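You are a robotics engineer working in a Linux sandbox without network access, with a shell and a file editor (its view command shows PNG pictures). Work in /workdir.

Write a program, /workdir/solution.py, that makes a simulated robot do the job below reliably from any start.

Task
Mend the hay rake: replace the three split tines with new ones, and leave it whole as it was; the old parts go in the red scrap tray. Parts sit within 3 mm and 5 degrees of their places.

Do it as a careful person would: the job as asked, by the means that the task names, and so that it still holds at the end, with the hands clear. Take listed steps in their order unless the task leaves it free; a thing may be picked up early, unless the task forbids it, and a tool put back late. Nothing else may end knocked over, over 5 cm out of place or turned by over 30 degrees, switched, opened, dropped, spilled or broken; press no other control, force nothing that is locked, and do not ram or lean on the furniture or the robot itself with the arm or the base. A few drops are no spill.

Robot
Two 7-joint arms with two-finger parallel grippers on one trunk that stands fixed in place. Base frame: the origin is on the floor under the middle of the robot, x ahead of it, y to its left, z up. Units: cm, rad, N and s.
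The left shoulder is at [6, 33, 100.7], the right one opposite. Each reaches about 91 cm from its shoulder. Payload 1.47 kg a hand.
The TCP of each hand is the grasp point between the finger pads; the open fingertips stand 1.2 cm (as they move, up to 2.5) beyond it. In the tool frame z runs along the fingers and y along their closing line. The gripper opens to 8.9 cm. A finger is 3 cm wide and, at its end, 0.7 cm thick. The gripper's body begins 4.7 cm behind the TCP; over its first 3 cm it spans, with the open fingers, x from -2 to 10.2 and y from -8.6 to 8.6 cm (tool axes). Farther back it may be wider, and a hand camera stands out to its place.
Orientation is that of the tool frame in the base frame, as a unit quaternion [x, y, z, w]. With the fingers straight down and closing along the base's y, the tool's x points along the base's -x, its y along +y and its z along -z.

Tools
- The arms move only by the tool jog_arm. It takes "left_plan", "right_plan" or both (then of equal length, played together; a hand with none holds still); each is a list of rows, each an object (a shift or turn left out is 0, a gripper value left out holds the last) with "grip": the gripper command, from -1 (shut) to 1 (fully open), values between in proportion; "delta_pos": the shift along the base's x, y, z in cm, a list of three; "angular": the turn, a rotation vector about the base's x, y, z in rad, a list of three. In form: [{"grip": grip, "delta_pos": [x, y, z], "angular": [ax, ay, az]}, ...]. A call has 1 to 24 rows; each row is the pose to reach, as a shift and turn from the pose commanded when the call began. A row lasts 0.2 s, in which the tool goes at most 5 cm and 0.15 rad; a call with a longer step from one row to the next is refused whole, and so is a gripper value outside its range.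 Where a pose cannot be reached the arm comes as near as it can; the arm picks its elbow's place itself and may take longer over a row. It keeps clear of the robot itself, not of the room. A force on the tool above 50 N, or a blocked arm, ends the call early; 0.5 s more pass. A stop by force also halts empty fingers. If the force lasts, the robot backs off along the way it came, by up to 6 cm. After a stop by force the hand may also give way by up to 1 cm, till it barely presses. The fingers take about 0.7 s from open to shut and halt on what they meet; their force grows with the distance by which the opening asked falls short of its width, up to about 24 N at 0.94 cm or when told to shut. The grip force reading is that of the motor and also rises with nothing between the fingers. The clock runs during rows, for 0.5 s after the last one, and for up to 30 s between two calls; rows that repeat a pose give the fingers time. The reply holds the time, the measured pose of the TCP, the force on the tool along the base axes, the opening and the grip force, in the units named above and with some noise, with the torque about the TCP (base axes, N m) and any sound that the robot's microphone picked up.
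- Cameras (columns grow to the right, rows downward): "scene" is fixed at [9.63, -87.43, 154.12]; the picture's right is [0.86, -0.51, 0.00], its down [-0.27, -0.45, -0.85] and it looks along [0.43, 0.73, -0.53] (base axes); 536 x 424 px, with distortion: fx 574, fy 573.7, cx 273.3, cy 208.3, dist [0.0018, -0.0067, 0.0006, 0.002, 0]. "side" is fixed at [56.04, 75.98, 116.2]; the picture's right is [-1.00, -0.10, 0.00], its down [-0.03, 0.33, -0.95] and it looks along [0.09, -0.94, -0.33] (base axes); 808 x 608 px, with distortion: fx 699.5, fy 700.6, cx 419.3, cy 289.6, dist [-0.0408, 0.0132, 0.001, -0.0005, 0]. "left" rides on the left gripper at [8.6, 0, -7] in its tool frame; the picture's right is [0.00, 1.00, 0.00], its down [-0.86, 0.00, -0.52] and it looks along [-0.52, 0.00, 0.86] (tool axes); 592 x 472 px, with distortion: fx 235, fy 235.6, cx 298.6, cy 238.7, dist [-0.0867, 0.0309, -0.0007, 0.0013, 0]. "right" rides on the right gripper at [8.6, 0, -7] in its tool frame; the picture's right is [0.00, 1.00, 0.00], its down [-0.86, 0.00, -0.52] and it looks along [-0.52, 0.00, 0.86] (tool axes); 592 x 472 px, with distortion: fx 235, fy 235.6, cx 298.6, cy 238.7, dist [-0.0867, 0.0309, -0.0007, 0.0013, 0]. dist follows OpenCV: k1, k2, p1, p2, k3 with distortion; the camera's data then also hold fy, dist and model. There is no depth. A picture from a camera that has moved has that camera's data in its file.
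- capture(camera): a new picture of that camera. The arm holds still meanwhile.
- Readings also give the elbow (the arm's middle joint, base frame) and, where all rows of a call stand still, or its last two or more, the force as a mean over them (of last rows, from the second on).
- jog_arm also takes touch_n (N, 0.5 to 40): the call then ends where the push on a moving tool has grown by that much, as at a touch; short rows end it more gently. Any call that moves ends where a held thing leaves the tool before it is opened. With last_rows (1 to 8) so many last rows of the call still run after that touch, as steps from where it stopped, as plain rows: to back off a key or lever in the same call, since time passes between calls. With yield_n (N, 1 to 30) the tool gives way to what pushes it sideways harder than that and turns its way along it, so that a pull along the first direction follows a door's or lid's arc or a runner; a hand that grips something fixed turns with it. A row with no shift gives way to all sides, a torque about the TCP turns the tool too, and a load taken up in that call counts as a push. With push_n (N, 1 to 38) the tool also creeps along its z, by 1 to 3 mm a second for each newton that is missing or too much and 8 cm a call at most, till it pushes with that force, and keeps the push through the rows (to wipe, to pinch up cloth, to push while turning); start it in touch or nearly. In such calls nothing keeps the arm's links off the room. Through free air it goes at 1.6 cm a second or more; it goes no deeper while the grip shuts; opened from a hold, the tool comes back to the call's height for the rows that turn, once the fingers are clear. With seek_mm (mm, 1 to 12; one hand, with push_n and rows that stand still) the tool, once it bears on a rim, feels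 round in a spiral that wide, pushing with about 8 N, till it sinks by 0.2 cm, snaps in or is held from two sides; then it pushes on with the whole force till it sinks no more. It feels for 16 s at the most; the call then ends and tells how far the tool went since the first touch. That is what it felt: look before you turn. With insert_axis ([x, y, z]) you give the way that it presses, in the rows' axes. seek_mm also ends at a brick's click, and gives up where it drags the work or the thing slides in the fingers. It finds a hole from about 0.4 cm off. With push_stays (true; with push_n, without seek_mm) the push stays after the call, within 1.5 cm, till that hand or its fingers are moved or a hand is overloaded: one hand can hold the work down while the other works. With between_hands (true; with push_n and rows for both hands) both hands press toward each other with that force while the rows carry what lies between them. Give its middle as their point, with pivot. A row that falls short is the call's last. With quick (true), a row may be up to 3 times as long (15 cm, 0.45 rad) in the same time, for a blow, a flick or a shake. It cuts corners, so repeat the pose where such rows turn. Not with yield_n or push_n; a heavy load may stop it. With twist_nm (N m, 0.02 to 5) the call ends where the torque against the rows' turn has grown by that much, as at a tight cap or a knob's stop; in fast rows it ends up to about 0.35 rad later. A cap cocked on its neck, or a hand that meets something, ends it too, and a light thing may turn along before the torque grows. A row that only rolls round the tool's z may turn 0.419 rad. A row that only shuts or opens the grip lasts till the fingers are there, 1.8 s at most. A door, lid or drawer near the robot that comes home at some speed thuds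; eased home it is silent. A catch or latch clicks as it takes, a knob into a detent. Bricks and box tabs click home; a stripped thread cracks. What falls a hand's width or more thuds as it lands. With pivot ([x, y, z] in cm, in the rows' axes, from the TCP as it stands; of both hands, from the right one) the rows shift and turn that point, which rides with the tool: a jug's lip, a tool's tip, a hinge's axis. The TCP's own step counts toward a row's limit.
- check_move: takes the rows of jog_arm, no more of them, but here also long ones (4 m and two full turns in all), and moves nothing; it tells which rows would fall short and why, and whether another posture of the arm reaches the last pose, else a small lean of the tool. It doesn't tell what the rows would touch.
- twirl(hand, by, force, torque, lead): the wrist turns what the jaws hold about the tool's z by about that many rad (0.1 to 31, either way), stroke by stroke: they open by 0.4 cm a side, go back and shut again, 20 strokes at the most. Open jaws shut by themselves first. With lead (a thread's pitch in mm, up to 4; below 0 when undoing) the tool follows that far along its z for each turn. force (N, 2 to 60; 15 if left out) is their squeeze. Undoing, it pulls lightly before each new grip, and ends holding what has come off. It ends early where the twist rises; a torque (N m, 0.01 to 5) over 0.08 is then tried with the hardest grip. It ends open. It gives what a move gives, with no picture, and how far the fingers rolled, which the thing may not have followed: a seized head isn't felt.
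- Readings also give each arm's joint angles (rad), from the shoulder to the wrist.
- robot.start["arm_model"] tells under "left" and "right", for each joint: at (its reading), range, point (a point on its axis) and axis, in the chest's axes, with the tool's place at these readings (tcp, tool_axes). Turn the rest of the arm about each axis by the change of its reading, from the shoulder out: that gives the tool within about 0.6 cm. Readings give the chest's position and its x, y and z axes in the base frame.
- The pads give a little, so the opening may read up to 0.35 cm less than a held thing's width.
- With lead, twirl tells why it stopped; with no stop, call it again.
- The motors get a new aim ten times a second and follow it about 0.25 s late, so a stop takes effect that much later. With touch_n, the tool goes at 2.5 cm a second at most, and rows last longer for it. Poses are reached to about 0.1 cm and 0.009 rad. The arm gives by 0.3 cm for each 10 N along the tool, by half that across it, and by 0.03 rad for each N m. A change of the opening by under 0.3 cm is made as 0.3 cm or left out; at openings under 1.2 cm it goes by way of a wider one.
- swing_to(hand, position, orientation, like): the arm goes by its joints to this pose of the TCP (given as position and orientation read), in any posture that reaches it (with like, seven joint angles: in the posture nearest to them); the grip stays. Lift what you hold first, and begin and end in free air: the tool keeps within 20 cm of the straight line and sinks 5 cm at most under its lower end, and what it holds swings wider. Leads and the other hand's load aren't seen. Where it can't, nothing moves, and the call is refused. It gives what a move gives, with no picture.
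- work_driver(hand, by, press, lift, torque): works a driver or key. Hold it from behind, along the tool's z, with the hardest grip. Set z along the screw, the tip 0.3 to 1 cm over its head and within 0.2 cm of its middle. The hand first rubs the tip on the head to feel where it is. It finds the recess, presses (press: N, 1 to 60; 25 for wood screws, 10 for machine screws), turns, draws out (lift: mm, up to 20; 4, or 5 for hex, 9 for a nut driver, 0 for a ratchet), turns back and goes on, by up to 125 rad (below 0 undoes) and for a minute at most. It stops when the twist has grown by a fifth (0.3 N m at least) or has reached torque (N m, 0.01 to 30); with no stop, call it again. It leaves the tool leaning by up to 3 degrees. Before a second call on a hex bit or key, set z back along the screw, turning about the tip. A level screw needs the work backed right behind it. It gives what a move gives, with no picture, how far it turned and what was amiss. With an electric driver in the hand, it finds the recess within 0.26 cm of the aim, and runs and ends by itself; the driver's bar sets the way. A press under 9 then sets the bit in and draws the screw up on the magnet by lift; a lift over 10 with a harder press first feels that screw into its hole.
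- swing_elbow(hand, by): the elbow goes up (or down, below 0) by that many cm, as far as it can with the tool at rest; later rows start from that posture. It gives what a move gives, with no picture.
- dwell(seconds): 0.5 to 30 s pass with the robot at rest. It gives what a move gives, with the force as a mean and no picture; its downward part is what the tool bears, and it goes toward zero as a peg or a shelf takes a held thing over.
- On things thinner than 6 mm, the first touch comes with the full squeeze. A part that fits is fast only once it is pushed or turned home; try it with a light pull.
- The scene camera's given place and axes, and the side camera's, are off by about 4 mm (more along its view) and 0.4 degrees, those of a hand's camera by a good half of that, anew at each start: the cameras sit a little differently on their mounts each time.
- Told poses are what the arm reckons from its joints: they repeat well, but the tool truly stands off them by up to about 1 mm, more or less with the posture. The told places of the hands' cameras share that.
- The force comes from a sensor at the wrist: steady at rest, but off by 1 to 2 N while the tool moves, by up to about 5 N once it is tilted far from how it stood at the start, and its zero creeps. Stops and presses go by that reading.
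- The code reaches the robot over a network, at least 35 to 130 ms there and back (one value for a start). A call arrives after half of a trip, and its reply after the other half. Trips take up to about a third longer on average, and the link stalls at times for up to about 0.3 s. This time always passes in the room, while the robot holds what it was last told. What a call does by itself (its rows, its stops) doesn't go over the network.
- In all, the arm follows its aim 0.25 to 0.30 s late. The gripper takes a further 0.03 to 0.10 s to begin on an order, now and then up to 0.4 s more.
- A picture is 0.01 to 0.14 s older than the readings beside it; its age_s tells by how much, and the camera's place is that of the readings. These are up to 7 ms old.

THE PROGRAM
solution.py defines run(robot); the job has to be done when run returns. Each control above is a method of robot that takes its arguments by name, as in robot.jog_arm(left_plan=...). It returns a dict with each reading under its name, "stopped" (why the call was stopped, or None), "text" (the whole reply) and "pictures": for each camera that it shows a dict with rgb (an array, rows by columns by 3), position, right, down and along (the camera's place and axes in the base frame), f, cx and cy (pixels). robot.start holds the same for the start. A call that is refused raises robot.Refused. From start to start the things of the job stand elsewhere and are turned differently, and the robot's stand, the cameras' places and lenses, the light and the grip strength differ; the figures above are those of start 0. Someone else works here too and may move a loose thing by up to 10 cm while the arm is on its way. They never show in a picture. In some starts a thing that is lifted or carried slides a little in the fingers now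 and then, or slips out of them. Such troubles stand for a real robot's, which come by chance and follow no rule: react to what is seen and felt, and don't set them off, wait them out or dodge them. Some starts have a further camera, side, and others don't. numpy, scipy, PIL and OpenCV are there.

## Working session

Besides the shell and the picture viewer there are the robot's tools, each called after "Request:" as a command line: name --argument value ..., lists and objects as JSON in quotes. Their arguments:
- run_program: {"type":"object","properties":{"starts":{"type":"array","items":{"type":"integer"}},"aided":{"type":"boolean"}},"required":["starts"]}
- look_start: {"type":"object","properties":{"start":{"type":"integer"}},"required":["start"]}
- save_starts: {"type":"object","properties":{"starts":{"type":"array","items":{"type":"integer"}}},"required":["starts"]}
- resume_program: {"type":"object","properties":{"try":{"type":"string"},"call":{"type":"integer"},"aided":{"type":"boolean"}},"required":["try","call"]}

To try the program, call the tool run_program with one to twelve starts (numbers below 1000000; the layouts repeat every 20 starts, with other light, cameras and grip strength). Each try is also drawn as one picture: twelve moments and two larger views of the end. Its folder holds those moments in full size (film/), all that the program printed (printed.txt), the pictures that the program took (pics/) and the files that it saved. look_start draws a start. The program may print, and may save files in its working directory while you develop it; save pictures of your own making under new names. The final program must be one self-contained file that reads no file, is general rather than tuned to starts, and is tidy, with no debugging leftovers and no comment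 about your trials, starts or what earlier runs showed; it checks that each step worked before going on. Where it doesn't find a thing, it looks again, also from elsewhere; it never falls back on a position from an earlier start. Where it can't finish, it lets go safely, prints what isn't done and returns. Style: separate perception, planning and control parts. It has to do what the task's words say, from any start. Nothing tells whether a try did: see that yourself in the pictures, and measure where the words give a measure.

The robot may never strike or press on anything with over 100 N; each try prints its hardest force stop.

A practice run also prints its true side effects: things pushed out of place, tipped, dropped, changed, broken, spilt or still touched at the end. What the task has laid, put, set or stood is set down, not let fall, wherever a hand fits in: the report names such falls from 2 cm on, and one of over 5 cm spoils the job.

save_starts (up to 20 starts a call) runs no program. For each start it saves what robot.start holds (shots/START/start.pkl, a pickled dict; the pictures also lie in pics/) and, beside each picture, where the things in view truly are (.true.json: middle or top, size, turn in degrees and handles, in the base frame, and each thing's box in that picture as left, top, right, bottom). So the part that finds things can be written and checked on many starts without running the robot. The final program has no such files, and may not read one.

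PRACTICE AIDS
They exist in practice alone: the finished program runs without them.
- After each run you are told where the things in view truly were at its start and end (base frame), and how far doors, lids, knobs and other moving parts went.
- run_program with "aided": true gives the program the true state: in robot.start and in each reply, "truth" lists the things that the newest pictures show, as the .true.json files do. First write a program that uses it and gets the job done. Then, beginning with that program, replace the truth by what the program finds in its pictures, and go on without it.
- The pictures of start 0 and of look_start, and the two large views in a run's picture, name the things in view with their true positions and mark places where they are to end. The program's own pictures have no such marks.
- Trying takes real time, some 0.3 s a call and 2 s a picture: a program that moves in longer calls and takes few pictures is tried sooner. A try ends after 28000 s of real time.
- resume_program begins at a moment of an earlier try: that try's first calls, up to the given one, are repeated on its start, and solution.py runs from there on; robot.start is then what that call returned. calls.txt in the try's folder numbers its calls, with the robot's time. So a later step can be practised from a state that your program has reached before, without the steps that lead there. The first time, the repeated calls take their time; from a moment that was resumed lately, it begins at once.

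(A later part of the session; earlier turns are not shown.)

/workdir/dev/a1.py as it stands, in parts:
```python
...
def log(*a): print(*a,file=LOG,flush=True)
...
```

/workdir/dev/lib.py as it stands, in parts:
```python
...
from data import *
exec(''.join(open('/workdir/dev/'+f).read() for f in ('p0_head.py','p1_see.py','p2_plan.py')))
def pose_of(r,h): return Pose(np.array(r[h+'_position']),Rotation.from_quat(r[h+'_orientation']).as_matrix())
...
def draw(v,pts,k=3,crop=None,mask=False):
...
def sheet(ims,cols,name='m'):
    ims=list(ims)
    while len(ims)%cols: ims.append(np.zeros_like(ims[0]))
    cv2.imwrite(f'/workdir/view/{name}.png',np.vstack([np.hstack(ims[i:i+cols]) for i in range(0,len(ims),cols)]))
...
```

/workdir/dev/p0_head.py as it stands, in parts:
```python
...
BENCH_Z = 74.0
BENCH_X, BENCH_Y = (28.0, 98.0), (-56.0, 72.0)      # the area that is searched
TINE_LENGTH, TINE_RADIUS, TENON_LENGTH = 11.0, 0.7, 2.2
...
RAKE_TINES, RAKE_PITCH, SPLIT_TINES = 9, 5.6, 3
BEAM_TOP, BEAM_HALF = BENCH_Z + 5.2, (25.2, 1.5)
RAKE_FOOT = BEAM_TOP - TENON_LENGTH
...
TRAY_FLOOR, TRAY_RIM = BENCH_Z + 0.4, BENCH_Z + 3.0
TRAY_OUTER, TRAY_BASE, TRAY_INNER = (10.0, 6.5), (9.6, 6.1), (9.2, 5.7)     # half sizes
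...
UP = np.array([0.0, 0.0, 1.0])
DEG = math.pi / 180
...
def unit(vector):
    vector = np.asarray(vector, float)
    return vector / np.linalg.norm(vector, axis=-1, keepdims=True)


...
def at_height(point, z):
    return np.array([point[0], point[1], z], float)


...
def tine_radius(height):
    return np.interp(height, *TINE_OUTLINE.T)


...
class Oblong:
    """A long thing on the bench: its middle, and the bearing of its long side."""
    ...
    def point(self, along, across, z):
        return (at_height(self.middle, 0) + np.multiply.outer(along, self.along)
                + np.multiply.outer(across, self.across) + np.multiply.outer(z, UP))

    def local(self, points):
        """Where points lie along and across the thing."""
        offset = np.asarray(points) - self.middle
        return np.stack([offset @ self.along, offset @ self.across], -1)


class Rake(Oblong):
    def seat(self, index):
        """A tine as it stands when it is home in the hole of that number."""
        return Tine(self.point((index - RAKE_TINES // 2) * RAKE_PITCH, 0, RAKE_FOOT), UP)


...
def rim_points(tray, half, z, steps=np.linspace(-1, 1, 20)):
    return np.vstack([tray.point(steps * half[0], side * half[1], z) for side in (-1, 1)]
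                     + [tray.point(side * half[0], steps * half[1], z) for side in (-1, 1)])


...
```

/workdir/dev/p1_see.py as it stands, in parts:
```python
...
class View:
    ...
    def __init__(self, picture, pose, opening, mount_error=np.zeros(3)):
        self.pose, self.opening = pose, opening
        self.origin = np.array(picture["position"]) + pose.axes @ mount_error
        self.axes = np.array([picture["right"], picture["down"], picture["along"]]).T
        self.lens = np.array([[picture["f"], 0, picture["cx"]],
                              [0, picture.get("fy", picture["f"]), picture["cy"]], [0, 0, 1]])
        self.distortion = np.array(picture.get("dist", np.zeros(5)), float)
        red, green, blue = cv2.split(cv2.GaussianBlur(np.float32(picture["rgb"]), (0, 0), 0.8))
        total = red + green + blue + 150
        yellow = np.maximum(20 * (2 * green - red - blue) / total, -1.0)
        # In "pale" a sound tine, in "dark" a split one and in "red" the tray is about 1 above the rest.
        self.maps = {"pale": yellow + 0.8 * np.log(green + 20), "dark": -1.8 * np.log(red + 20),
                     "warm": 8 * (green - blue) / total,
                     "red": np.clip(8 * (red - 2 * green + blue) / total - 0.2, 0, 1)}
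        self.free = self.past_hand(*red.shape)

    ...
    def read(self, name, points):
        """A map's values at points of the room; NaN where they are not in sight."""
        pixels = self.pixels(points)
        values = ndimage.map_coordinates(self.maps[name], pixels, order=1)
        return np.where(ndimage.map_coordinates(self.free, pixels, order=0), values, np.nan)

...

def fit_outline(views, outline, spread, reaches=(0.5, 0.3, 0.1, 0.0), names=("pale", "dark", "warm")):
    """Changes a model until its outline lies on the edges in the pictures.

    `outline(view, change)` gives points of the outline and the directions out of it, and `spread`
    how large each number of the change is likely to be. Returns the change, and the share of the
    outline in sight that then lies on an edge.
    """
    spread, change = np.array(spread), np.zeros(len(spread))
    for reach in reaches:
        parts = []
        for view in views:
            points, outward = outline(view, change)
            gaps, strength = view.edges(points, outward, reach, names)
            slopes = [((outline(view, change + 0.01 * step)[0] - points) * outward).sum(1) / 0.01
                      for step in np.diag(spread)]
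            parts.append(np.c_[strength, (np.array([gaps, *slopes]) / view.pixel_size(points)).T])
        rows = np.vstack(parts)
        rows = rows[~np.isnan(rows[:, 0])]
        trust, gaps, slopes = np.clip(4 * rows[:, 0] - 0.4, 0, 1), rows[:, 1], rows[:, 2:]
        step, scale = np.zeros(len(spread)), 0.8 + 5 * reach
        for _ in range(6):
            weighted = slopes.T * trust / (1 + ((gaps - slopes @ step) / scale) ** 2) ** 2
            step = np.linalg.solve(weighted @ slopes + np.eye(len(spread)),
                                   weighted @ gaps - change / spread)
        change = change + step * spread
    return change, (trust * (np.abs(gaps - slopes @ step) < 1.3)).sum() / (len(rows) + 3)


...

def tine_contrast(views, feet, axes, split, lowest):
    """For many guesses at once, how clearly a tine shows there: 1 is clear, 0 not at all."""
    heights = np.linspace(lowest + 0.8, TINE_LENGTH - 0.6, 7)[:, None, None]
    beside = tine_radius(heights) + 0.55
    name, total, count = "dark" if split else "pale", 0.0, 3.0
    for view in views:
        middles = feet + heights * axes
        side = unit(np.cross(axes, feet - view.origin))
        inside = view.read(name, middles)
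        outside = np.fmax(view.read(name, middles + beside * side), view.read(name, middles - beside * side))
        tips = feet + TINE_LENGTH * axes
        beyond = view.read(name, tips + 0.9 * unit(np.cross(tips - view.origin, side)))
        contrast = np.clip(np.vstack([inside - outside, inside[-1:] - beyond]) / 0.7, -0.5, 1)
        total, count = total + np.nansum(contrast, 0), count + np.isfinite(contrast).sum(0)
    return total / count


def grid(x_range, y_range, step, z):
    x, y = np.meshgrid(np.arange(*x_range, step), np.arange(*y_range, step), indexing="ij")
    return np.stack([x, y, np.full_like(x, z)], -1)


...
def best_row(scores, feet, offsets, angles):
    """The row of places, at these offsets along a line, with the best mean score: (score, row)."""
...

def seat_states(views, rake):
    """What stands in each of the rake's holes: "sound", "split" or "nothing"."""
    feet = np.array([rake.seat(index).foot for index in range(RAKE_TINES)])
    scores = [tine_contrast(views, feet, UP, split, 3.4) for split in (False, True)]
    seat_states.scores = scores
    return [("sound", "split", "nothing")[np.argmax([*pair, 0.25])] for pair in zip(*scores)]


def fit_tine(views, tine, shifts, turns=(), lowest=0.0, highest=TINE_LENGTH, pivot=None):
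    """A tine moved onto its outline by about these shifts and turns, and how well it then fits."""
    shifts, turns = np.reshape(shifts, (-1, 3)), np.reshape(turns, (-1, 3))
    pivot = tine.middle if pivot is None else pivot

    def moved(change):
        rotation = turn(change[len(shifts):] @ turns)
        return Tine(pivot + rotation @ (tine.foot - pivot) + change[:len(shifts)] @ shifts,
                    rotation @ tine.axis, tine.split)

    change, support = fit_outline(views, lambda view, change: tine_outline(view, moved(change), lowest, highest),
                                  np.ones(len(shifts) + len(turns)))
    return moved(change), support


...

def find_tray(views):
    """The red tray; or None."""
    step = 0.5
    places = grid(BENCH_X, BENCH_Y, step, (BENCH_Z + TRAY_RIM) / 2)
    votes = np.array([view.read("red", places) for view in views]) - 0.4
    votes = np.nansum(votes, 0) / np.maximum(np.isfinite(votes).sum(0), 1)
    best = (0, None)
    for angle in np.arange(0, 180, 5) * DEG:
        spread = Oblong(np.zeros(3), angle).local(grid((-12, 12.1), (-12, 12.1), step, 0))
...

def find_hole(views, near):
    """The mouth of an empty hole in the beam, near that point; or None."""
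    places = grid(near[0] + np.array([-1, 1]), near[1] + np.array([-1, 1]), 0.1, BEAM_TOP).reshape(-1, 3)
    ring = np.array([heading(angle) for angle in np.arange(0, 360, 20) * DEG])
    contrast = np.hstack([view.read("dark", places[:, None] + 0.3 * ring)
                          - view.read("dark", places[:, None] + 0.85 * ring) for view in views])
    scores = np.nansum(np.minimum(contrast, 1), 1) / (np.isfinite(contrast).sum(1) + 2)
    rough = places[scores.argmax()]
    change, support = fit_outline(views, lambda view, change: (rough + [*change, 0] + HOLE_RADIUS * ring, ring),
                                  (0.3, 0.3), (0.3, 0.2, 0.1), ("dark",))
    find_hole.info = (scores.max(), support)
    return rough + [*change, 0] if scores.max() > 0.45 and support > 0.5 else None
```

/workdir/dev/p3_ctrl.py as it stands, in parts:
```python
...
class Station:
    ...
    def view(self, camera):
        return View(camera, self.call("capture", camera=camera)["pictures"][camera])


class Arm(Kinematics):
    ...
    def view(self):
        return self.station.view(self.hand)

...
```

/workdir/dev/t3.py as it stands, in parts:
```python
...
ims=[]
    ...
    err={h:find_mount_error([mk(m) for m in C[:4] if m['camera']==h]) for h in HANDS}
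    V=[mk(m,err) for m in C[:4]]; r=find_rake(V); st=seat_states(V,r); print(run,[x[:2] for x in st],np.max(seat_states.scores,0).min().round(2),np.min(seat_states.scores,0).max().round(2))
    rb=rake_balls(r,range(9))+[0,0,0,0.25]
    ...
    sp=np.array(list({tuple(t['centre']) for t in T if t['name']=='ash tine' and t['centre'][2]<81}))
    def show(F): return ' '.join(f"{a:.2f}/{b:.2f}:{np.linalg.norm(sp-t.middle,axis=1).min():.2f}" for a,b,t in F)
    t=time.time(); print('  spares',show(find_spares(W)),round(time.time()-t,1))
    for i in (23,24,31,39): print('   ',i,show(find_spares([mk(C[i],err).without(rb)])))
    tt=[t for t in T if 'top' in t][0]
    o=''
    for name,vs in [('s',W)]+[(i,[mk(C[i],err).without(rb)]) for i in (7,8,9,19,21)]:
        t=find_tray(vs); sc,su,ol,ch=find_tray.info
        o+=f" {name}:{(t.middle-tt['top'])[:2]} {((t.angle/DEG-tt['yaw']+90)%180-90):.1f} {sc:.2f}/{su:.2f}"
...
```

View /workdir/view/m.png

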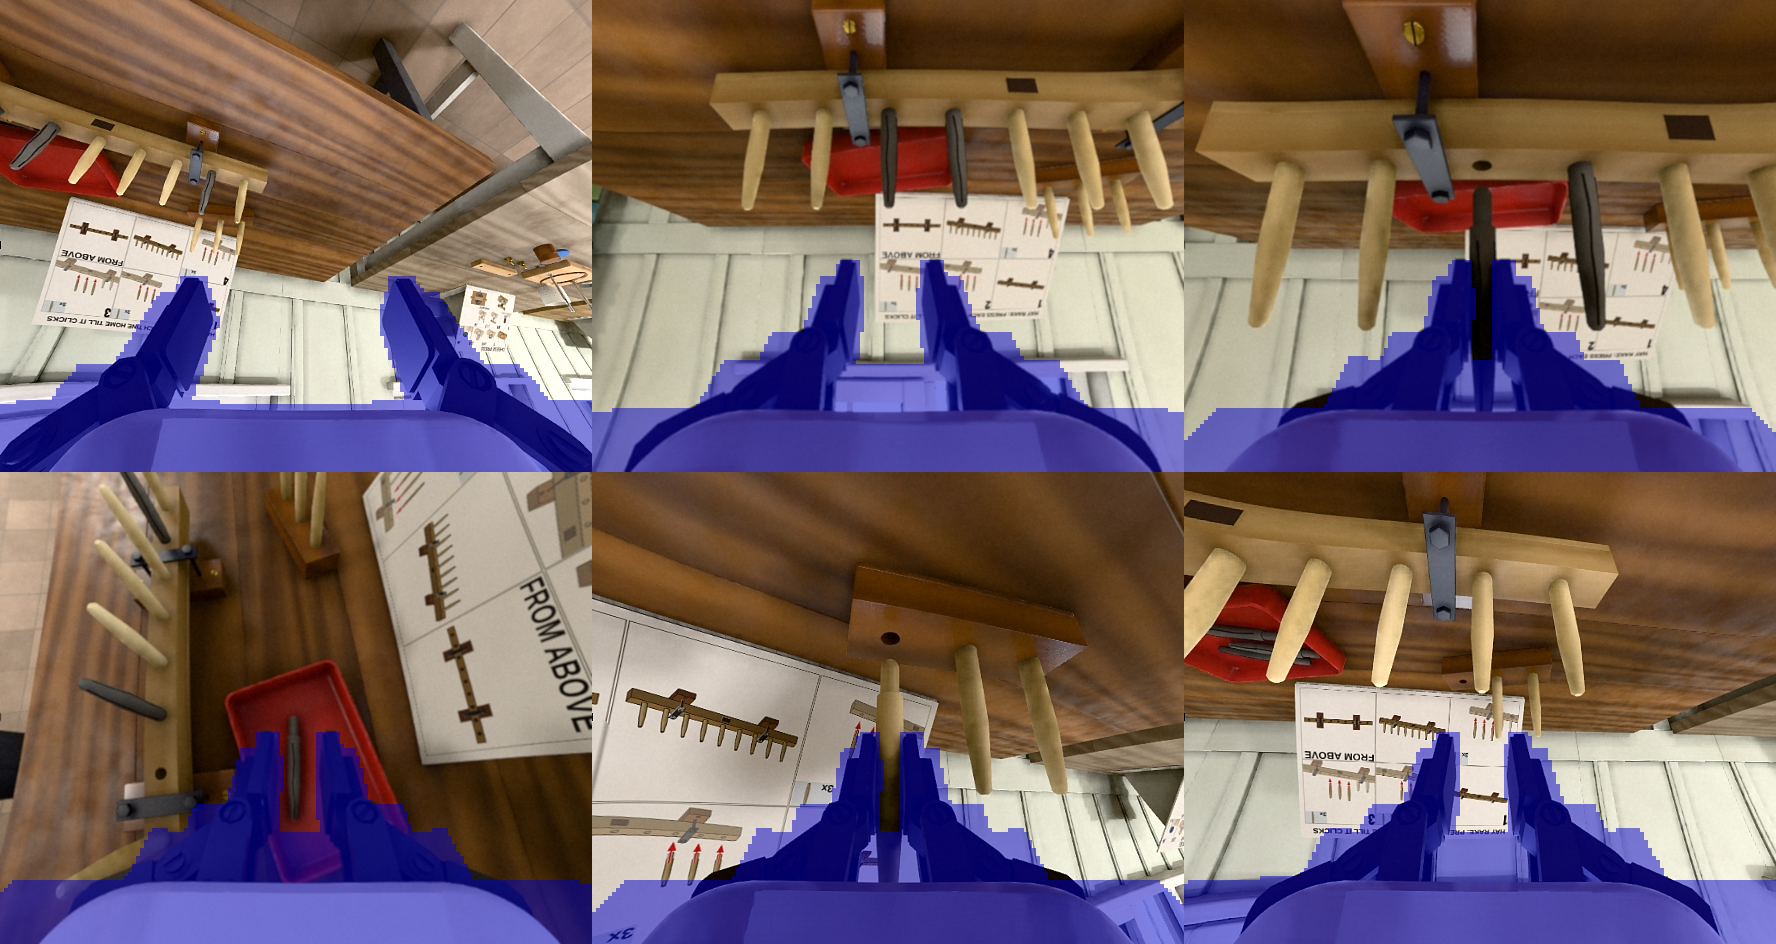

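```bash
cd /workdir/dev; python - <<'E'
s=open('p1_see.py').read()
s=s.replace("contrast = np.clip(np.vstack([inside - outside, inside[-1:] - beyond]) / 0.7, -0.5, 1)","contrast = np.tanh(1.6 * np.vstack([inside - outside, inside[-1:] - beyond]))")
a=s.index('def seat_states'); b=s.index('def fit_tine')
s=s[:a]+'''def seat_states(views, rake):
    """What stands in each of the rake's holes: "sound", "split" or "nothing".

    A sound tine is as pale as the beam; a split one is weathered dark grey.
    """
    feet = np.array([rake.seat(index).foot for index in range(RAKE_TINES)])
    clear = np.maximum(*(tine_contrast(views, feet, UP, split, 3.4) for split in (False, True)))
    shafts = feet + np.linspace(4, 10, 7)[:, None, None] * UP
    beam = rake.point(np.linspace(-22, 22, 40), 0, BEAM_TOP - 1.5)
    darker = [view.read("dark", shafts) - middle_value(view.read("dark", beam)) for view in views]
    seat_states.info = (clear, [middle_value(values) for values in np.vstack(darker).T])
    return ["nothing" if score < 0.25 else "split" if middle_value(values) > 0.55 else "sound"
            for score, values in zip(clear, np.vstack(darker).T)]


'''+s[b:]
s=s.replace('''def grid(x_range''','''def middle_value(values):
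    """The median of those values that are in sight."""
    values = values[np.isfinite(values)]
    return np.median(values) if len(values) else np.nan


def grid(x_range''')
a=s.index('def find_tray'); b=s.index('def find_hole')
s=s[:a]+'''def fit_tray(views, rough):
    """The tray moved onto the outline of what is red; or None if that does not fit."""
    def moved(change):
        return Oblong(rough.middle + [change[0], change[1], 0], rough.angle + change[2])

    def outline(view, change):
        tray, steps = moved(change), np.linspace(-0.85, 0.85, 12)
        outward = np.repeat([-tray.across, tray.across, -tray.along, tray.along], len(steps), 0)
        rim, base = rim_points(tray, TRAY_OUTER, TRAY_RIM, steps), rim_points(tray, TRAY_BASE, BENCH_Z, steps)
        base += (view.origin - base) * (TRAY_RIM - BENCH_Z) / (view.origin[2] - BENCH_Z)
        return np.where(((base - rim) * outward).sum(1, keepdims=True) > 0, base, rim), outward

    change, support = fit_outline(views, outline, (2, 2, 0.2), (2.5, 1.5, 0.8, 0.4, 0.2), ("red",))
    fit_tray.info = (support, outline, change)
    return moved(change)


def find_tray(views):
    """The red tray; or None."""
    places = grid(BENCH_X, BENCH_Y, 0.5, (BENCH_Z + TRAY_RIM) / 2)
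    votes = np.array([view.read("red", places) for view in views]) - 0.5
    votes = np.nansum(votes, 0) / np.maximum(np.isfinite(votes).sum(0), 1)
    best, rough = 0.1, None
    for angle in np.arange(0, 180, 5) * DEG:
        spread = Oblong(np.zeros(3), angle).local(grid((-12, 12.1), (-12, 12.1), 0.5, 0))
        shape = np.float64((np.abs(spread) < TRAY_OUTER).all(-1))
        scores = cv2.filter2D(votes, -1, cv2.blur(shape, (5, 5)) / shape.sum())
        if scores.max() > best:
            best, rough = scores.max(), Oblong(at_height(places.reshape(-1, 3)[scores.argmax()], 0), angle)
    find_tray.info = best
    return rough and fit_tray(views, rough)


'''+s[b:]
open('p1_see.py','w').write(s)
s=open('t3.py').read()
s=s.replace("np.max(seat_states.scores,0).min().round(2),np.min(seat_states.scores,0).max().round(2)","*np.array(seat_states.info)")
s=s.replace("t=find_tray(vs); sc,su,ol,ch=find_tray.info","t=find_tray(vs) if name=='s' else fit_tray(vs,t0); su,ol,ch=fit_tray.info; sc=find_tray.info; t0=t if name=='s' else t0").replace("for a,b,t in F)","for a,b,t in F[:6])")
open('t3.py','w').write(s)
E
python t3.py
```

```text
007_start20 ['so', 'so', 'sp', 'sp', 'so', 'so', 'so', 'sp', 'so'] [0.87 0.85 0.76 0.66 0.9  0.88 0.85 0.3  0.85] [-0.7  -0.67  1.04  0.78 -0.63 -0.59 -0.6   0.86 -0.41]
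  spares 0.78/0.95:0.16 0.67/0.96:0.24 0.59/0.92:0.34 0.53/0.40:37.31 0.46/0.00:28.58 0.42/0.24:35.98 0.9
    23 0.70/0.93:0.19 0.70/0.90:0.22 0.68/0.93:0.16 0.32/0.31:7.40
    24 0.70/0.50:2.71 0.68/0.32:2.05 0.68/0.44:2.36 0.66/0.68:1.43 0.47/0.40:5.52 0.39/0.23:6.30
    31 0.69/0.69:1.08 0.69/0.73:0.84 0.35/0.24:7.62 0.33/0.35:9.73 0.33/0.22:13.08
    39 0.70/0.93:0.14 0.30/0.35:6.95
  tray  s:[-0.19 -0.09] 0.0 0.49/0.73 7:[0.07 0.13] 0.4 0.49/0.70 8:[-0.1  -0.07] 0.2 0.49/0.91 9:[0.09 0.1 ] 0.4 0.49/0.79 19:[-0.3  0.1] -0.4 0.49/0.62 21:[-0.14  0.11] 0.0 0.49/0.74
  hole  [-0.08  0.01] 0.90/0.86 [-0.1  -0.03] 0.90/0.86 [-0.16 -0.06] 0.90/0.86 [-0.13 -0.05] 0.90/0.86 [-0.26  0.05] 0.90/0.86 [-0.13 -0.03] 0.90/0.86
007_start22 ['so', 'so', 'sp', 'sp', 'so', 'so', 'so', 'sp', 'so'] [0.86 0.86 0.57 0.35 0.85 0.85 0.81 0.41 0.78] [-0.64 -0.6   1.13  0.93 -0.48 -0.55 -0.74  0.86 -0.62]
  spares 0.78/0.96:0.10 0.78/0.96:0.22 0.78/0.96:0.17 0.48/0.41:20.63 0.47/0.30:49.98 0.43/0.31:37.92 0.9
    23 0.72/0.93:0.01 0.72/0.93:0.10 0.71/0.90:0.11 0.36/0.33:7.91 0.36/0.41:4.25 0.36/0.52:6.25
    24 0.71/0.93:0.04 0.71/0.93:0.10 0.71/0.43:0.98 0.71/0.93:0.07 0.45/0.40:6.40 0.35/0.29:6.97
    31 0.72/0.93:0.02 0.69/0.93:0.14 0.69/0.62:14.23 0.47/0.11:5.34 0.43/0.38:10.14 0.42/0.25:6.29
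    39 0.71/0.93:0.06 0.66/0.47:14.28 0.39/0.54:15.65 0.38/0.33:3.98 0.38/0.38:11.34 0.37/0.34:9.13
  tray  s:[-0.19  0.09] -0.2 0.49/0.81 7:[-0.18  0.13] -0.0 0.49/0.69 8:[ 0.03 -0.02] 0.2 0.49/0.91 9:[-0.09  0.09] -0.3 0.49/0.78 19:[-0.13  0.13] -0.3 0.49/0.48 21:[-0.17  0.1 ] -0.1 0.49/0.69
  hole  [-0.02  0.02] 0.90/0.86 [-0.02  0.02] 0.90/0.86 [ 0.01 -0.  ] 0.90/0.86 [-0.01  0.02] 0.90/0.86 [-0.01  0.03] 0.90/0.86 [-0.    0.04] 0.90/0.86
007_start27 ['so', 'so', 'sp', 'sp', 'so', 'so', 'so', 'sp', 'so'] [0.83 0.78 0.68 0.79 0.81 0.81 0.82 0.46 0.74] [-0.14 -0.08  1.49  1.46  0.   -0.02 -0.13  1.56  0.05]
  spares 0.86/0.95:0.28 0.86/0.92:0.11 0.85/0.96:0.26 0.56/0.44:46.87 0.47/0.33:13.20 0.40/0.30:13.30 0.9
    23 0.72/0.93:0.16 0.68/0.93:0.05 0.67/0.92:0.10 0.47/0.36:8.88 0.41/0.16:5.66 0.36/0.31:12.35
    24 0.72/0.93:0.14 0.68/0.93:0.05 0.54/0.52:1.38 0.47/0.57:1.02 0.47/0.36:8.63 0.35/0.25:7.35
    31 0.70/0.93:0.15 0.66/0.90:0.17 0.40/0.33:8.23 0.32/0.20:7.63
    39 0.68/0.93:0.07 0.66/0.47:8.28 0.43/0.14:6.93 0.39/0.11:17.64 0.36/0.17:5.25 0.36/0.36:4.35
  tray  s:[-0.34  0.06] -0.6 0.43/0.92 7:[-0.1   0.38] -0.6 0.43/0.70 8:[0.04 0.21] -0.5 0.43/0.91 9:[-0.04  0.34] -0.4 0.43/0.74 19:[0.19 0.32] -0.4 0.43/0.59 21:[-0.12  0.36] -0.4 0.43/0.69
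  hole  [-0.08 -0.1 ] 0.90/0.86 [-0.04 -0.09] 0.90/0.86 [-0.11 -0.11] 0.90/0.86 [-0.09 -0.09] 0.90/0.86 [-0.1  -0.08] 0.90/0.86 [-0.09 -0.11] 0.90/0.86
007_start32 ['so', 'so', 'sp', 'sp', 'so', 'so', 'so', 'no', 'so'] [0.83 0.82 0.46 0.45 0.84 0.85 0.8  0.18 0.71] [-0.56 -0.45  1.29  1.12 -0.26 -0.32 -0.52  1.12 -0.37]
  spares 0.83/0.96:0.12 0.81/0.96:0.08 0.81/0.96:0.07 0.49/0.48:10.47 0.44/0.41:26.07 0.43/0.38:4.65 1.0
    23 0.72/0.93:0.08 0.72/0.93:0.07 0.72/0.93:0.04 0.71/0.59:7.93 0.38/0.45:23.89 0.35/0.38:7.84
    24 0.72/0.93:0.09 0.72/0.93:0.08 0.72/0.93:0.05 0.71/0.57:7.59 0.52/0.41:5.46 0.40/0.16:23.40
    31 0.72/0.93:0.12 0.71/0.93:0.13 0.60/0.63:5.23 0.52/0.38:7.39 0.49/0.56:3.39 0.43/0.39:2.85
    39 0.72/0.93:0.05 0.53/0.32:5.86 0.43/0.33:6.15 0.30/0.26:6.73
  tray  s:[-0.26 -0.05] -0.1 0.50/0.69 7:[0.08 0.09] 0.4 0.50/0.69 8:[-0.1  -0.01] 0.4 0.50/0.91 9:[0.07 0.08] 0.3 0.50/0.77 19:[-0.19  0.12] 0.1 0.50/0.62 21:[-0.16  0.13] 0.2 0.50/0.69
  hole  [-0.06 -0.  ] 0.90/0.86 [-0.09 -0.  ] 0.90/0.86 [-0.03 -0.02] 0.90/0.86 [-0.03  0.02] 0.90/0.86 [-0.06 -0.  ] 0.90/0.86 [-0.03  0.01] 0.90/0.86
007_start35 ['so', 'so', 'sp', 'no', 'so', 'so', 'so', 'no', 'so'] [0.78 0.84 0.41 0.24 0.81 0.81 0.83 0.01 0.74] [-0.58 -0.5   0.84  0.73 -0.68 -0.62 -0.6   0.91 -0.25]
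  spares 0.58/0.96:0.53 0.48/0.81:0.76 0.41/0.51:12.96 0.41/0.68:52.98 0.41/0.54:48.49 0.40/0.54:24.97 1.0
    23 0.71/0.93:0.12 0.71/0.90:0.25 0.69/0.64:8.49 0.67/0.93:0.16 0.37/0.50:8.33 0.37/0.38:6.13
    24 0.71/0.85:0.15 0.71/0.93:0.10 0.67/0.71:7.95 0.66/0.93:0.12 0.43/0.29:4.89 0.40/0.28:6.02
    31 0.71/0.93:0.07 0.70/0.93:0.18 0.59/0.32:7.01 0.37/0.49:3.91 0.33/0.42:2.59 0.33/0.36:4.34
    39 0.70/0.90:0.17 0.48/0.53:7.46 0.44/0.31:9.51 0.41/0.37:9.90 0.38/0.00:11.11 0.38/0.00:11.00
  tray  s:[-0.32  0.02] 0.1 0.49/0.77 7:[-0.1   0.18] 0.4 0.49/0.75 8:[-0.06  0.06] 0.7 0.49/0.91 9:[-0.14  0.21] 0.3 0.49/0.81 19:[-0.16  0.23] 0.1 0.49/0.60 21:[-0.17  0.18] 0.2 0.49/0.69
  hole  [0.05 0.01] 0.90/0.86 [0.06 0.01] 0.90/0.86 [0.05 0.05] 0.90/0.86 [0.01 0.03] 0.90/0.86 [0.02 0.02] 0.90/0.86 [0.05 0.01] 0.90/0.86
007_start38 ['so', 'so', 'sp', 'sp', 'so', 'so', 'so', 'sp', 'so'] [0.81 0.78 0.65 0.74 0.79 0.78 0.76 0.73 0.75] [-0.07 -0.12  1.43  1.31 -0.03 -0.03 -0.18  1.42 -0.07]
  spares 0.82/0.96:0.21 0.82/0.96:0.15 0.81/0.96:0.19 0.45/0.51:57.14 0.44/0.27:51.05 0.40/0.31:18.16 1.0
    23 0.72/0.93:0.06 0.71/0.93:0.09 0.71/0.93:0.03 0.46/0.46:6.39 0.40/0.26:6.56 0.33/0.25:9.38
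    24 0.71/0.93:0.06 0.71/0.93:0.07 0.68/0.93:0.03 0.44/0.27:6.08 0.36/0.42:21.43 0.33/0.23:6.25
    31 0.72/0.93:0.02 0.70/0.93:0.03 0.69/0.45:5.81 0.41/0.58:35.40 0.36/0.30:1.09 0.33/0.31:9.71
    39 0.72/0.93:0.03 0.70/0.68:6.56 0.40/0.39:7.45 0.40/0.39:5.88 0.38/0.51:10.03 0.36/0.32:3.46
  tray  s:[-0.2  -0.19] -0.0 0.37/0.79 7:[-0.09  0.19] -0.2 0.37/0.82 8:[0.01 0.08] 0.3 0.37/0.91 9:[-0.01  0.21] 0.1 0.37/0.74 19:[0.11 0.25] 0.5 0.37/0.62 21:[0.07 0.18] 0.5 0.37/0.81
  hole  [-0.06 -0.03] 0.90/0.86 [-0.06 -0.02] 0.90/0.86 [-0.02 -0.02] 0.90/0.86 [ 0.01 -0.02] 0.90/0.86 [-0.   -0.01] 0.90/0.86 [ 0.01 -0.01] 0.90/0.86
```

View /workdir/view/m.png

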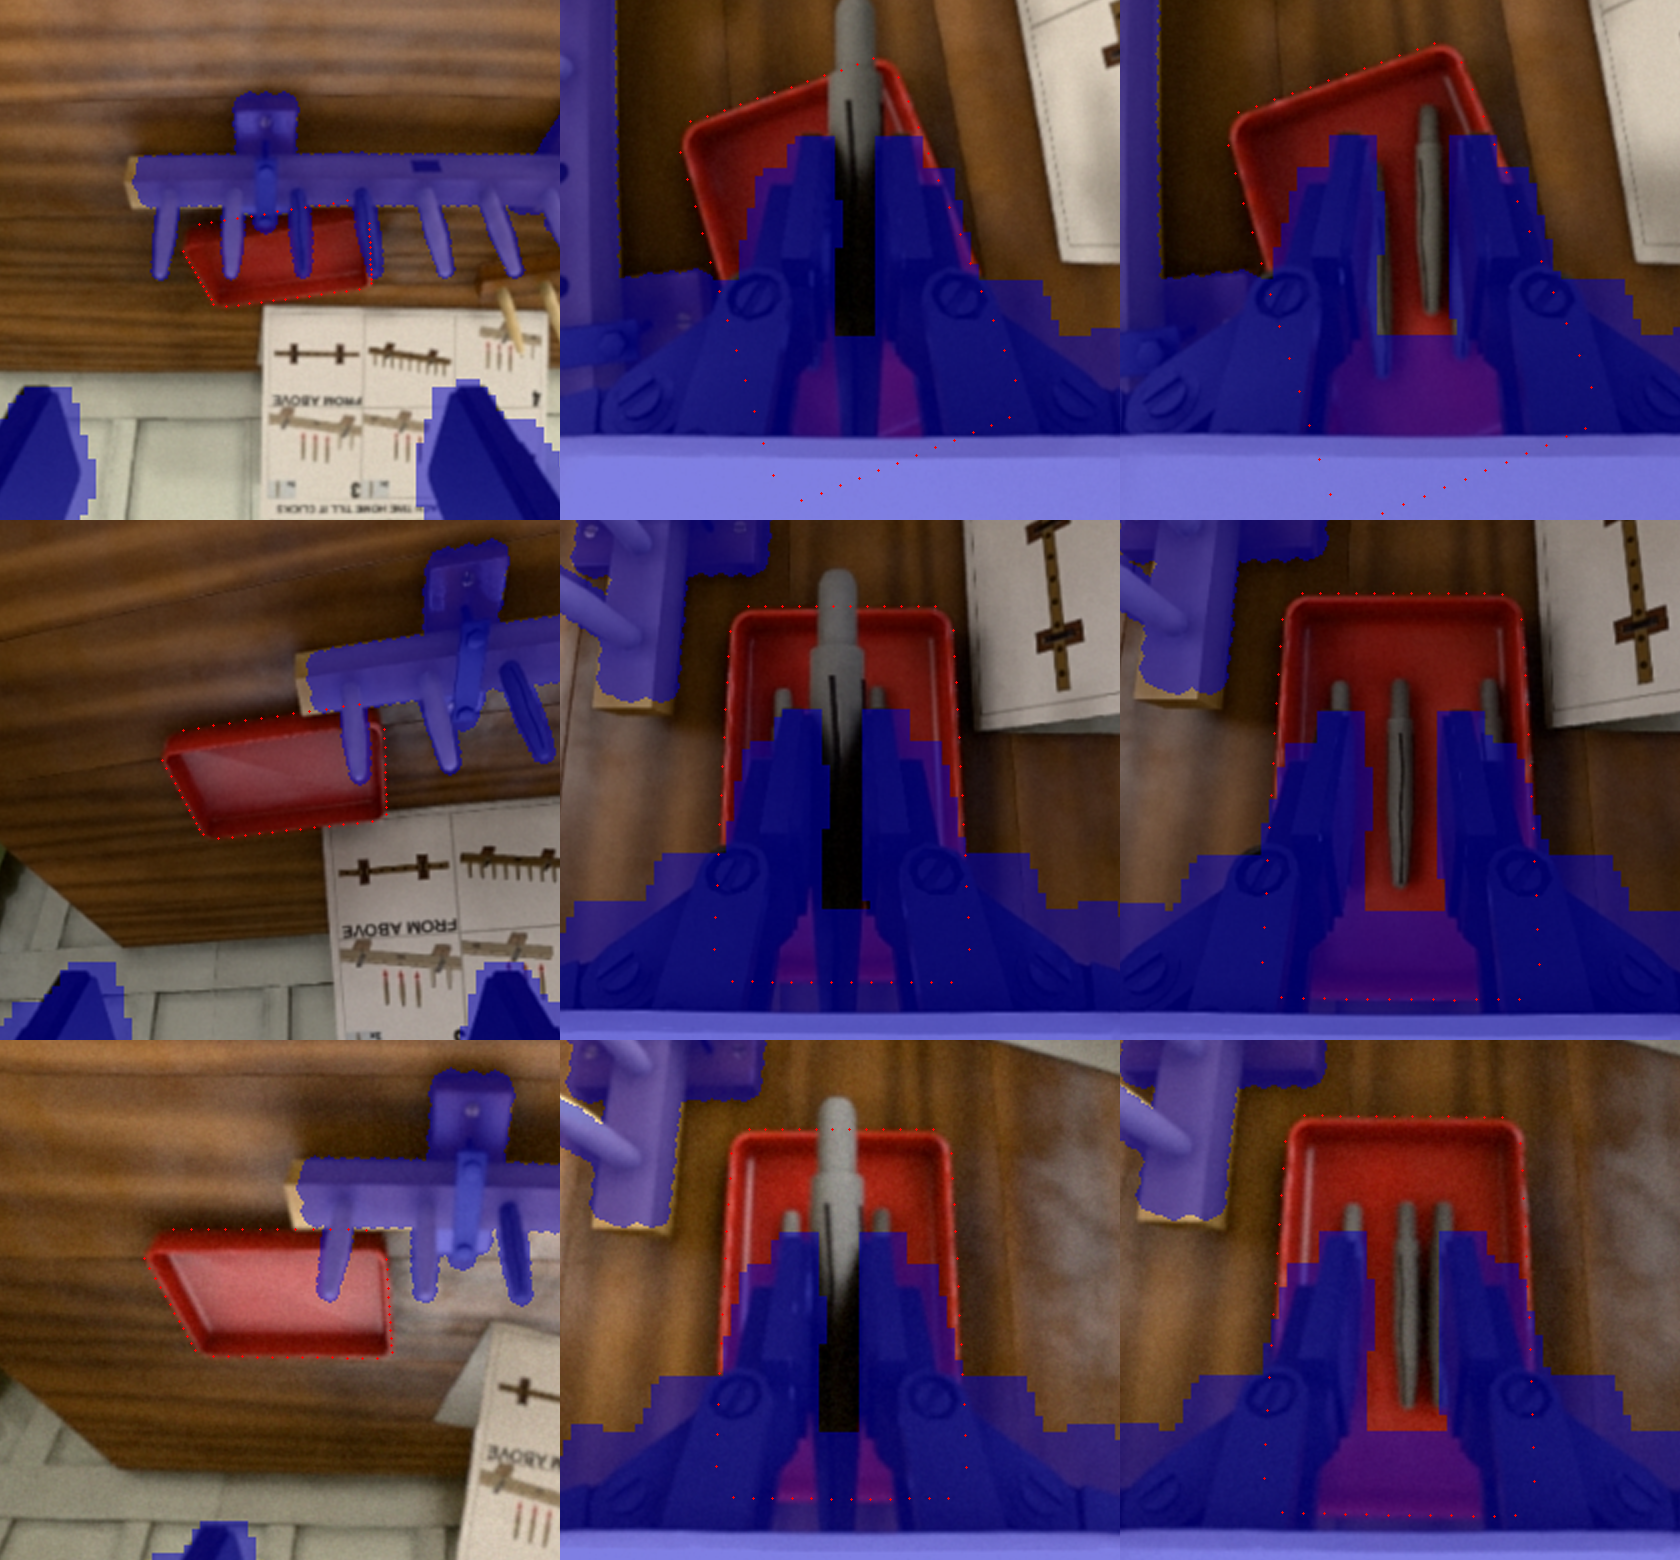

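```bash
cd /workdir/dev; python - <<'E'
s=open('p1_see.py').read()
a=s.index('        yellow = np.maximum'); b=s.index('        self.free = self.past_hand')
s=s[:a]+'''        yellow, warm = (2 * green - red - blue) / total, 8 * (green - blue) / total
        # In "pale" a sound tine, in "dark" a split one and in "red" the tray is about 1 above the rest.
        self.maps = {"pale": np.maximum(20 * yellow, -1) + 0.8 * np.log(green + 20) + 1.5 * np.minimum(warm, 0.55),
                     "dark": -1.5 * np.log(red + 20) - 4 * (red - blue) / total,
                     "light": 1.8 * np.log(red + 20), "white": np.log(blue + 20), "warm": warm,
                     "red": np.clip(-8 * yellow - 0.2, 0, 1)}
'''+s[b:]
s=s.replace('names=("pale", "dark", "warm")','names=("pale", "light", "warm")')
s=s.replace('''view.read("dark", places[:, None] + 0.3 * ring)
                          - view.read("dark", places[:, None] + 0.85 * ring)''','''view.read("light", places[:, None] + 0.85 * ring)
                          - view.read("light", places[:, None] + 0.3 * ring)''').replace('(0.3, 0.2, 0.1), ("dark",))','(0.3, 0.2, 0.1), ("light",))')
a=s.index('def tine_contrast'); b=s.index('def middle_value')
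s=s[:a]+'''def tine_contrast(views, feet, axes, split, lowest):
    """For many guesses at once, how clearly a tine shows there: 1 is clear, 0 not at all."""
    heights = np.linspace(lowest + 0.6, TINE_LENGTH - 0.6, 7)[:, None, None]
    beside = tine_radius(heights) + 0.55
    name, total, count = "dark" if split else "pale", 0.0, 3.0
    for view in views:
        middles, side = feet + heights * axes, unit(np.cross(axes, feet - view.origin))
        inside = view.read(name, middles)
        outside = np.fmax(view.read(name, middles + beside * side), view.read(name, middles - beside * side))
        ends = middles[[0, -1]]
        beyond = view.read(name, ends + [[[-1.3]], [[1.3]]] * unit(np.cross(ends - view.origin, side)))
        contrast = np.tanh(1.4 * np.vstack([inside - outside, inside[[0, -1]] - beyond]))
        total, count = total + np.nansum(contrast, 0), count + np.isfinite(contrast).sum(0)
    return total / count


'''+s[b:]
s=s.replace("UP, split, 3.4)","UP, split, TENON_LENGTH)")
s+='''

def find_leaflet(views):
    """The lower edge of the leaflet that stands behind the work; or None."""
    places = grid(BENCH_X, BENCH_Y, 1.0, BENCH_Z)
    steps = np.array([view.read("white", places + [0.5, 0, 1.2]) - view.read("white", places - [1.5, 0, 0])
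                      - np.maximum(view.read("warm", places + [1, 0, 3]) - 0.4, 0) * 3 for view in views])
    scores = np.nansum(np.tanh(2 * steps), 0) / (np.isfinite(steps).sum(0) + 0.3)
    score, edge = best_row(scores, places, np.linspace(-20, 20, 21), np.arange(50, 130, 2) * DEG)
    find_leaflet.info = score
    return edge if score > 0.3 else None
'''
open('p1_see.py','w').write(s)
s=open('p0_head.py').read()
s=s.replace("(25.2, 1.5)","(26.0, 1.5)")
open('p0_head.py','w').write(s)
s=open('t3.py').read()
a=s.index("    tt=[t for t in T if 'top'")
s=s[:a]+'''    lf=find_leaflet(W); print('  leaflet',lf.middle,round(lf.angle/DEG),round(find_leaflet.info,2),r.local(lf.middle))
    def outline(view,ch):
        o=Oblong(lf.middle+[ch[0],ch[1],0],lf.angle+ch[2]); w=21+ch[3]; sl=unit(UP+o.across*(0.45+ch[4])); u=np.linspace(0.05,0.95,14)[:,None]
        b=o.point(0,0,74); Ls=29.7+ch[5]
        return np.vstack([b+o.along*w*(2*u-1),b+o.along*w+sl*Ls*u,b-o.along*w+sl*Ls*u,b+o.along*w*(2*u-1)+sl*Ls]),np.repeat([-sl,o.along,-o.along,sl],14,0)
    def ol(view,ch):
        p,o=outline(view,ch); s=unit(p-view.origin); return p,unit(o-s*(o*s).sum(1,keepdims=True))
    ch,su=fit_outline(W,ol,(2,2,.1,1,.2,2),(2,2,1,1,.5,.3)); print('  ',ch,su)
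    ims.append(draw(W[2],[ol(W[2],ch)[0]],1))
print({t['name'] for t in T})
sheet(ims,3)
'''
open('t4.py','w').write(s)
E
python t4.py
```

```text
007_start20 ['so', 'so', 'sp', 'sp', 'so', 'so', 'so', 'sp', 'so'] [0.8  0.8  0.7  0.73 0.85 0.83 0.75 0.66 0.77] [-0.47 -0.4   1.31  1.11 -0.42 -0.43 -0.34  1.19 -0.3 ]
  spares 0.80/0.98:0.32 0.79/0.97:0.19 0.78/0.96:0.24 0.47/0.36:25.48 0.46/0.40:37.30 0.42/0.34:66.51 1.0
    23 0.71/0.93:0.22 0.70/0.93:0.17 0.67/0.93:0.17 0.37/0.62:26.94 0.30/0.45:7.07
    24 0.70/0.93:0.22 0.68/0.93:0.14 0.66/0.93:0.12 0.48/0.40:5.53 0.38/0.20:7.22 0.35/0.21:8.68
    31 0.69/0.93:0.18 0.68/0.93:0.17 0.37/0.43:6.85
    39 0.70/0.93:0.14
  leaflet [89.  1.  0.] 86 0.88 [ 5.94 27.47]
   [ 0.25  1.16 -0.06  0.17  0.15 -0.11] 0.8876562911130131
007_start22 ['so', 'so', 'sp', 'sp', 'so', 'so', 'so', 'sp', 'so'] [0.84 0.82 0.4  0.56 0.81 0.81 0.77 0.55 0.7 ] [-0.43 -0.37  1.38  1.2  -0.35 -0.44 -0.47  1.18 -0.45]
  spares 0.78/0.96:0.17 0.77/0.96:0.22 0.77/0.96:0.20 0.51/0.53:34.80 0.50/0.33:38.95 0.47/0.48:36.76 1.0
    23 0.73/0.93:0.01 0.72/0.93:0.10 0.71/0.90:0.11 0.35/0.29:8.92 0.35/0.44:4.24 0.34/0.45:9.77
    24 0.73/0.93:0.02 0.72/0.93:0.09 0.71/0.93:0.06 0.39/0.34:6.12 0.37/0.34:7.04 0.36/0.32:6.39
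    31 0.73/0.93:0.02 0.68/0.93:0.14 0.49/0.57:14.14 0.39/0.28:6.24 0.38/0.36:26.04 0.36/0.46:23.09
    39 0.70/0.90:0.05 0.44/0.30:14.43 0.39/0.34:5.35 0.36/0.36:9.11 0.35/0.44:15.98 0.34/0.19:1.91
  leaflet [71.  5.  0.] 94 0.91 [-6.26 20.51]
   [-0.29  0.17 -0.01  0.16  0.12 -0.44] 0.8890799957045009
007_start27 ['so', 'so', 'sp', 'sp', 'so', 'so', 'so', 'sp', 'so'] [0.81 0.76 0.7  0.78 0.8  0.8  0.79 0.69 0.66] [-0.19 -0.11  1.43  1.47 -0.17 -0.21 -0.17  1.47 -0.1 ]
  spares 0.87/0.92:0.11 0.87/0.94:0.24 0.86/0.95:0.27 0.54/0.33:22.88 0.51/0.21:28.24 0.49/0.28:30.14 1.0
    23 0.73/0.93:0.15 0.66/0.93:0.05 0.65/0.92:0.12 0.36/0.25:8.91 0.35/0.16:5.65 0.32/0.69:23.41
    24 0.73/0.93:0.14 0.67/0.93:0.05 0.50/0.86:0.08 0.37/0.38:2.13 0.36/0.04:8.85 0.34/0.20:7.44
    31 0.70/0.93:0.15 0.62/0.90:0.17 0.40/0.50:27.61 0.32/0.40:8.50
    39 0.66/0.93:0.07 0.46/0.29:2.15 0.34/0.15:6.97 0.34/0.57:8.39 0.33/0.04:6.73 0.33/0.36:4.36
  leaflet [ 95. -35.   0.] 84 0.65 [-29.33  48.29]
   [ 0.79 -1.09 -0.   -1.29  0.13  2.15] 0.3714529842333077
007_start32 ['so', 'so', 'sp', 'sp', 'so', 'so', 'so', 'sp', 'so'] [0.79 0.76 0.63 0.66 0.81 0.8  0.74 0.5  0.65] [-0.46 -0.35  1.39  1.33 -0.24 -0.32 -0.37  1.3  -0.34]
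  spares 0.84/0.96:0.10 0.83/0.96:0.12 0.81/0.96:0.07 0.58/0.44:2.41 0.54/0.30:11.85 0.50/0.42:27.20 0.9
    23 0.74/0.93:0.08 0.74/0.93:0.06 0.73/0.93:0.04 0.61/0.49:4.68 0.54/0.46:5.34 0.35/0.46:9.00
    24 0.74/0.93:0.07 0.74/0.93:0.08 0.73/0.93:0.05 0.56/0.65:4.97 0.54/0.47:5.47 0.37/0.41:34.10
    31 0.74/0.93:0.12 0.72/0.93:0.13 0.65/0.63:5.23 0.52/0.63:3.40 0.47/0.38:2.83 0.44/0.43:6.78
    39 0.73/0.90:0.05 0.53/0.34:5.52 0.46/0.37:4.10
  leaflet [ 96. -36.   0.] 90 0.88 [-36.72  48.77]
   [ 0.89 -0.17 -0.02  2.13 -0.45 -2.18] 0.5892132278159261
007_start35 ['so', 'so', 'no', 'sp', 'so', 'so', 'so', 'sp', 'so'] [0.74 0.78 0.24 0.45 0.8  0.78 0.76 0.39 0.68] [-0.43 -0.35  1.14  1.08 -0.51 -0.5  -0.38  1.17 -0.19]
  spares 0.62/0.96:0.47 0.49/0.81:0.60 0.45/0.15:50.83 0.42/0.14:37.77 0.41/0.28:28.35 0.40/0.50:46.95 1.0
    23 0.72/0.93:0.12 0.70/0.90:0.24 0.65/0.93:0.16 0.45/0.63:35.24 0.37/0.64:8.47 0.35/0.33:27.47
    24 0.72/0.93:0.10 0.67/0.85:0.15 0.61/0.93:0.12 0.40/0.28:4.80 0.38/0.35:6.53 0.36/0.60:8.10
    31 0.72/0.93:0.07 0.69/0.93:0.18 0.47/0.41:7.68 0.38/0.58:9.95 0.34/0.00:9.81 0.33/0.37:5.36
    39 0.70/0.90:0.17 0.42/0.20:8.45 0.41/0.35:6.82 0.37/0.40:10.67 0.37/0.35:35.30 0.35/0.41:1.84
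  leaflet [ 95. -17.   0.] 94 0.91 [-36.51  49.22]
   [ 0.49  0.22 -0.03  2.65 -0.37 -3.06] 0.5993743825639997
007_start38 ['so', 'so', 'sp', 'sp', 'so', 'so', 'so', 'sp', 'so'] [0.79 0.77 0.68 0.72 0.75 0.75 0.76 0.73 0.69] [-0.08 -0.08  1.48  1.32 -0.13 -0.17 -0.16  1.44 -0.18]
  spares 0.83/0.96:0.17 0.83/0.96:0.22 0.82/0.96:0.24 0.47/0.32:24.34 0.46/0.31:12.27 0.45/0.25:32.63 1.0
    23 0.74/0.93:0.08 0.72/0.93:0.06 0.71/0.93:0.02 0.41/0.42:5.76 0.36/0.30:7.85 0.33/0.50:25.94
    24 0.73/0.93:0.03 0.72/0.93:0.06 0.70/0.93:0.07 0.42/0.32:4.16 0.37/0.50:6.03 0.30/0.11:12.17
    31 0.73/0.93:0.02 0.69/0.93:0.05 0.45/0.71:6.19 0.38/0.38:28.78 0.38/0.44:28.54 0.35/0.29:1.07
    39 0.73/0.93:0.02 0.46/0.39:5.22 0.35/0.51:10.07 0.33/0.31:3.31 0.32/0.36:5.81 0.32/0.35:1.09
  leaflet [ 93. -36.   0.] 90 0.85 [-34.54  49.03]
   [ 0.77  2.52 -0.08 -2.53 -0.31 -2.15] 0.4583363529199209
{'split tine', 'ash tine', 'red scrap tray', 'tine block'}
```

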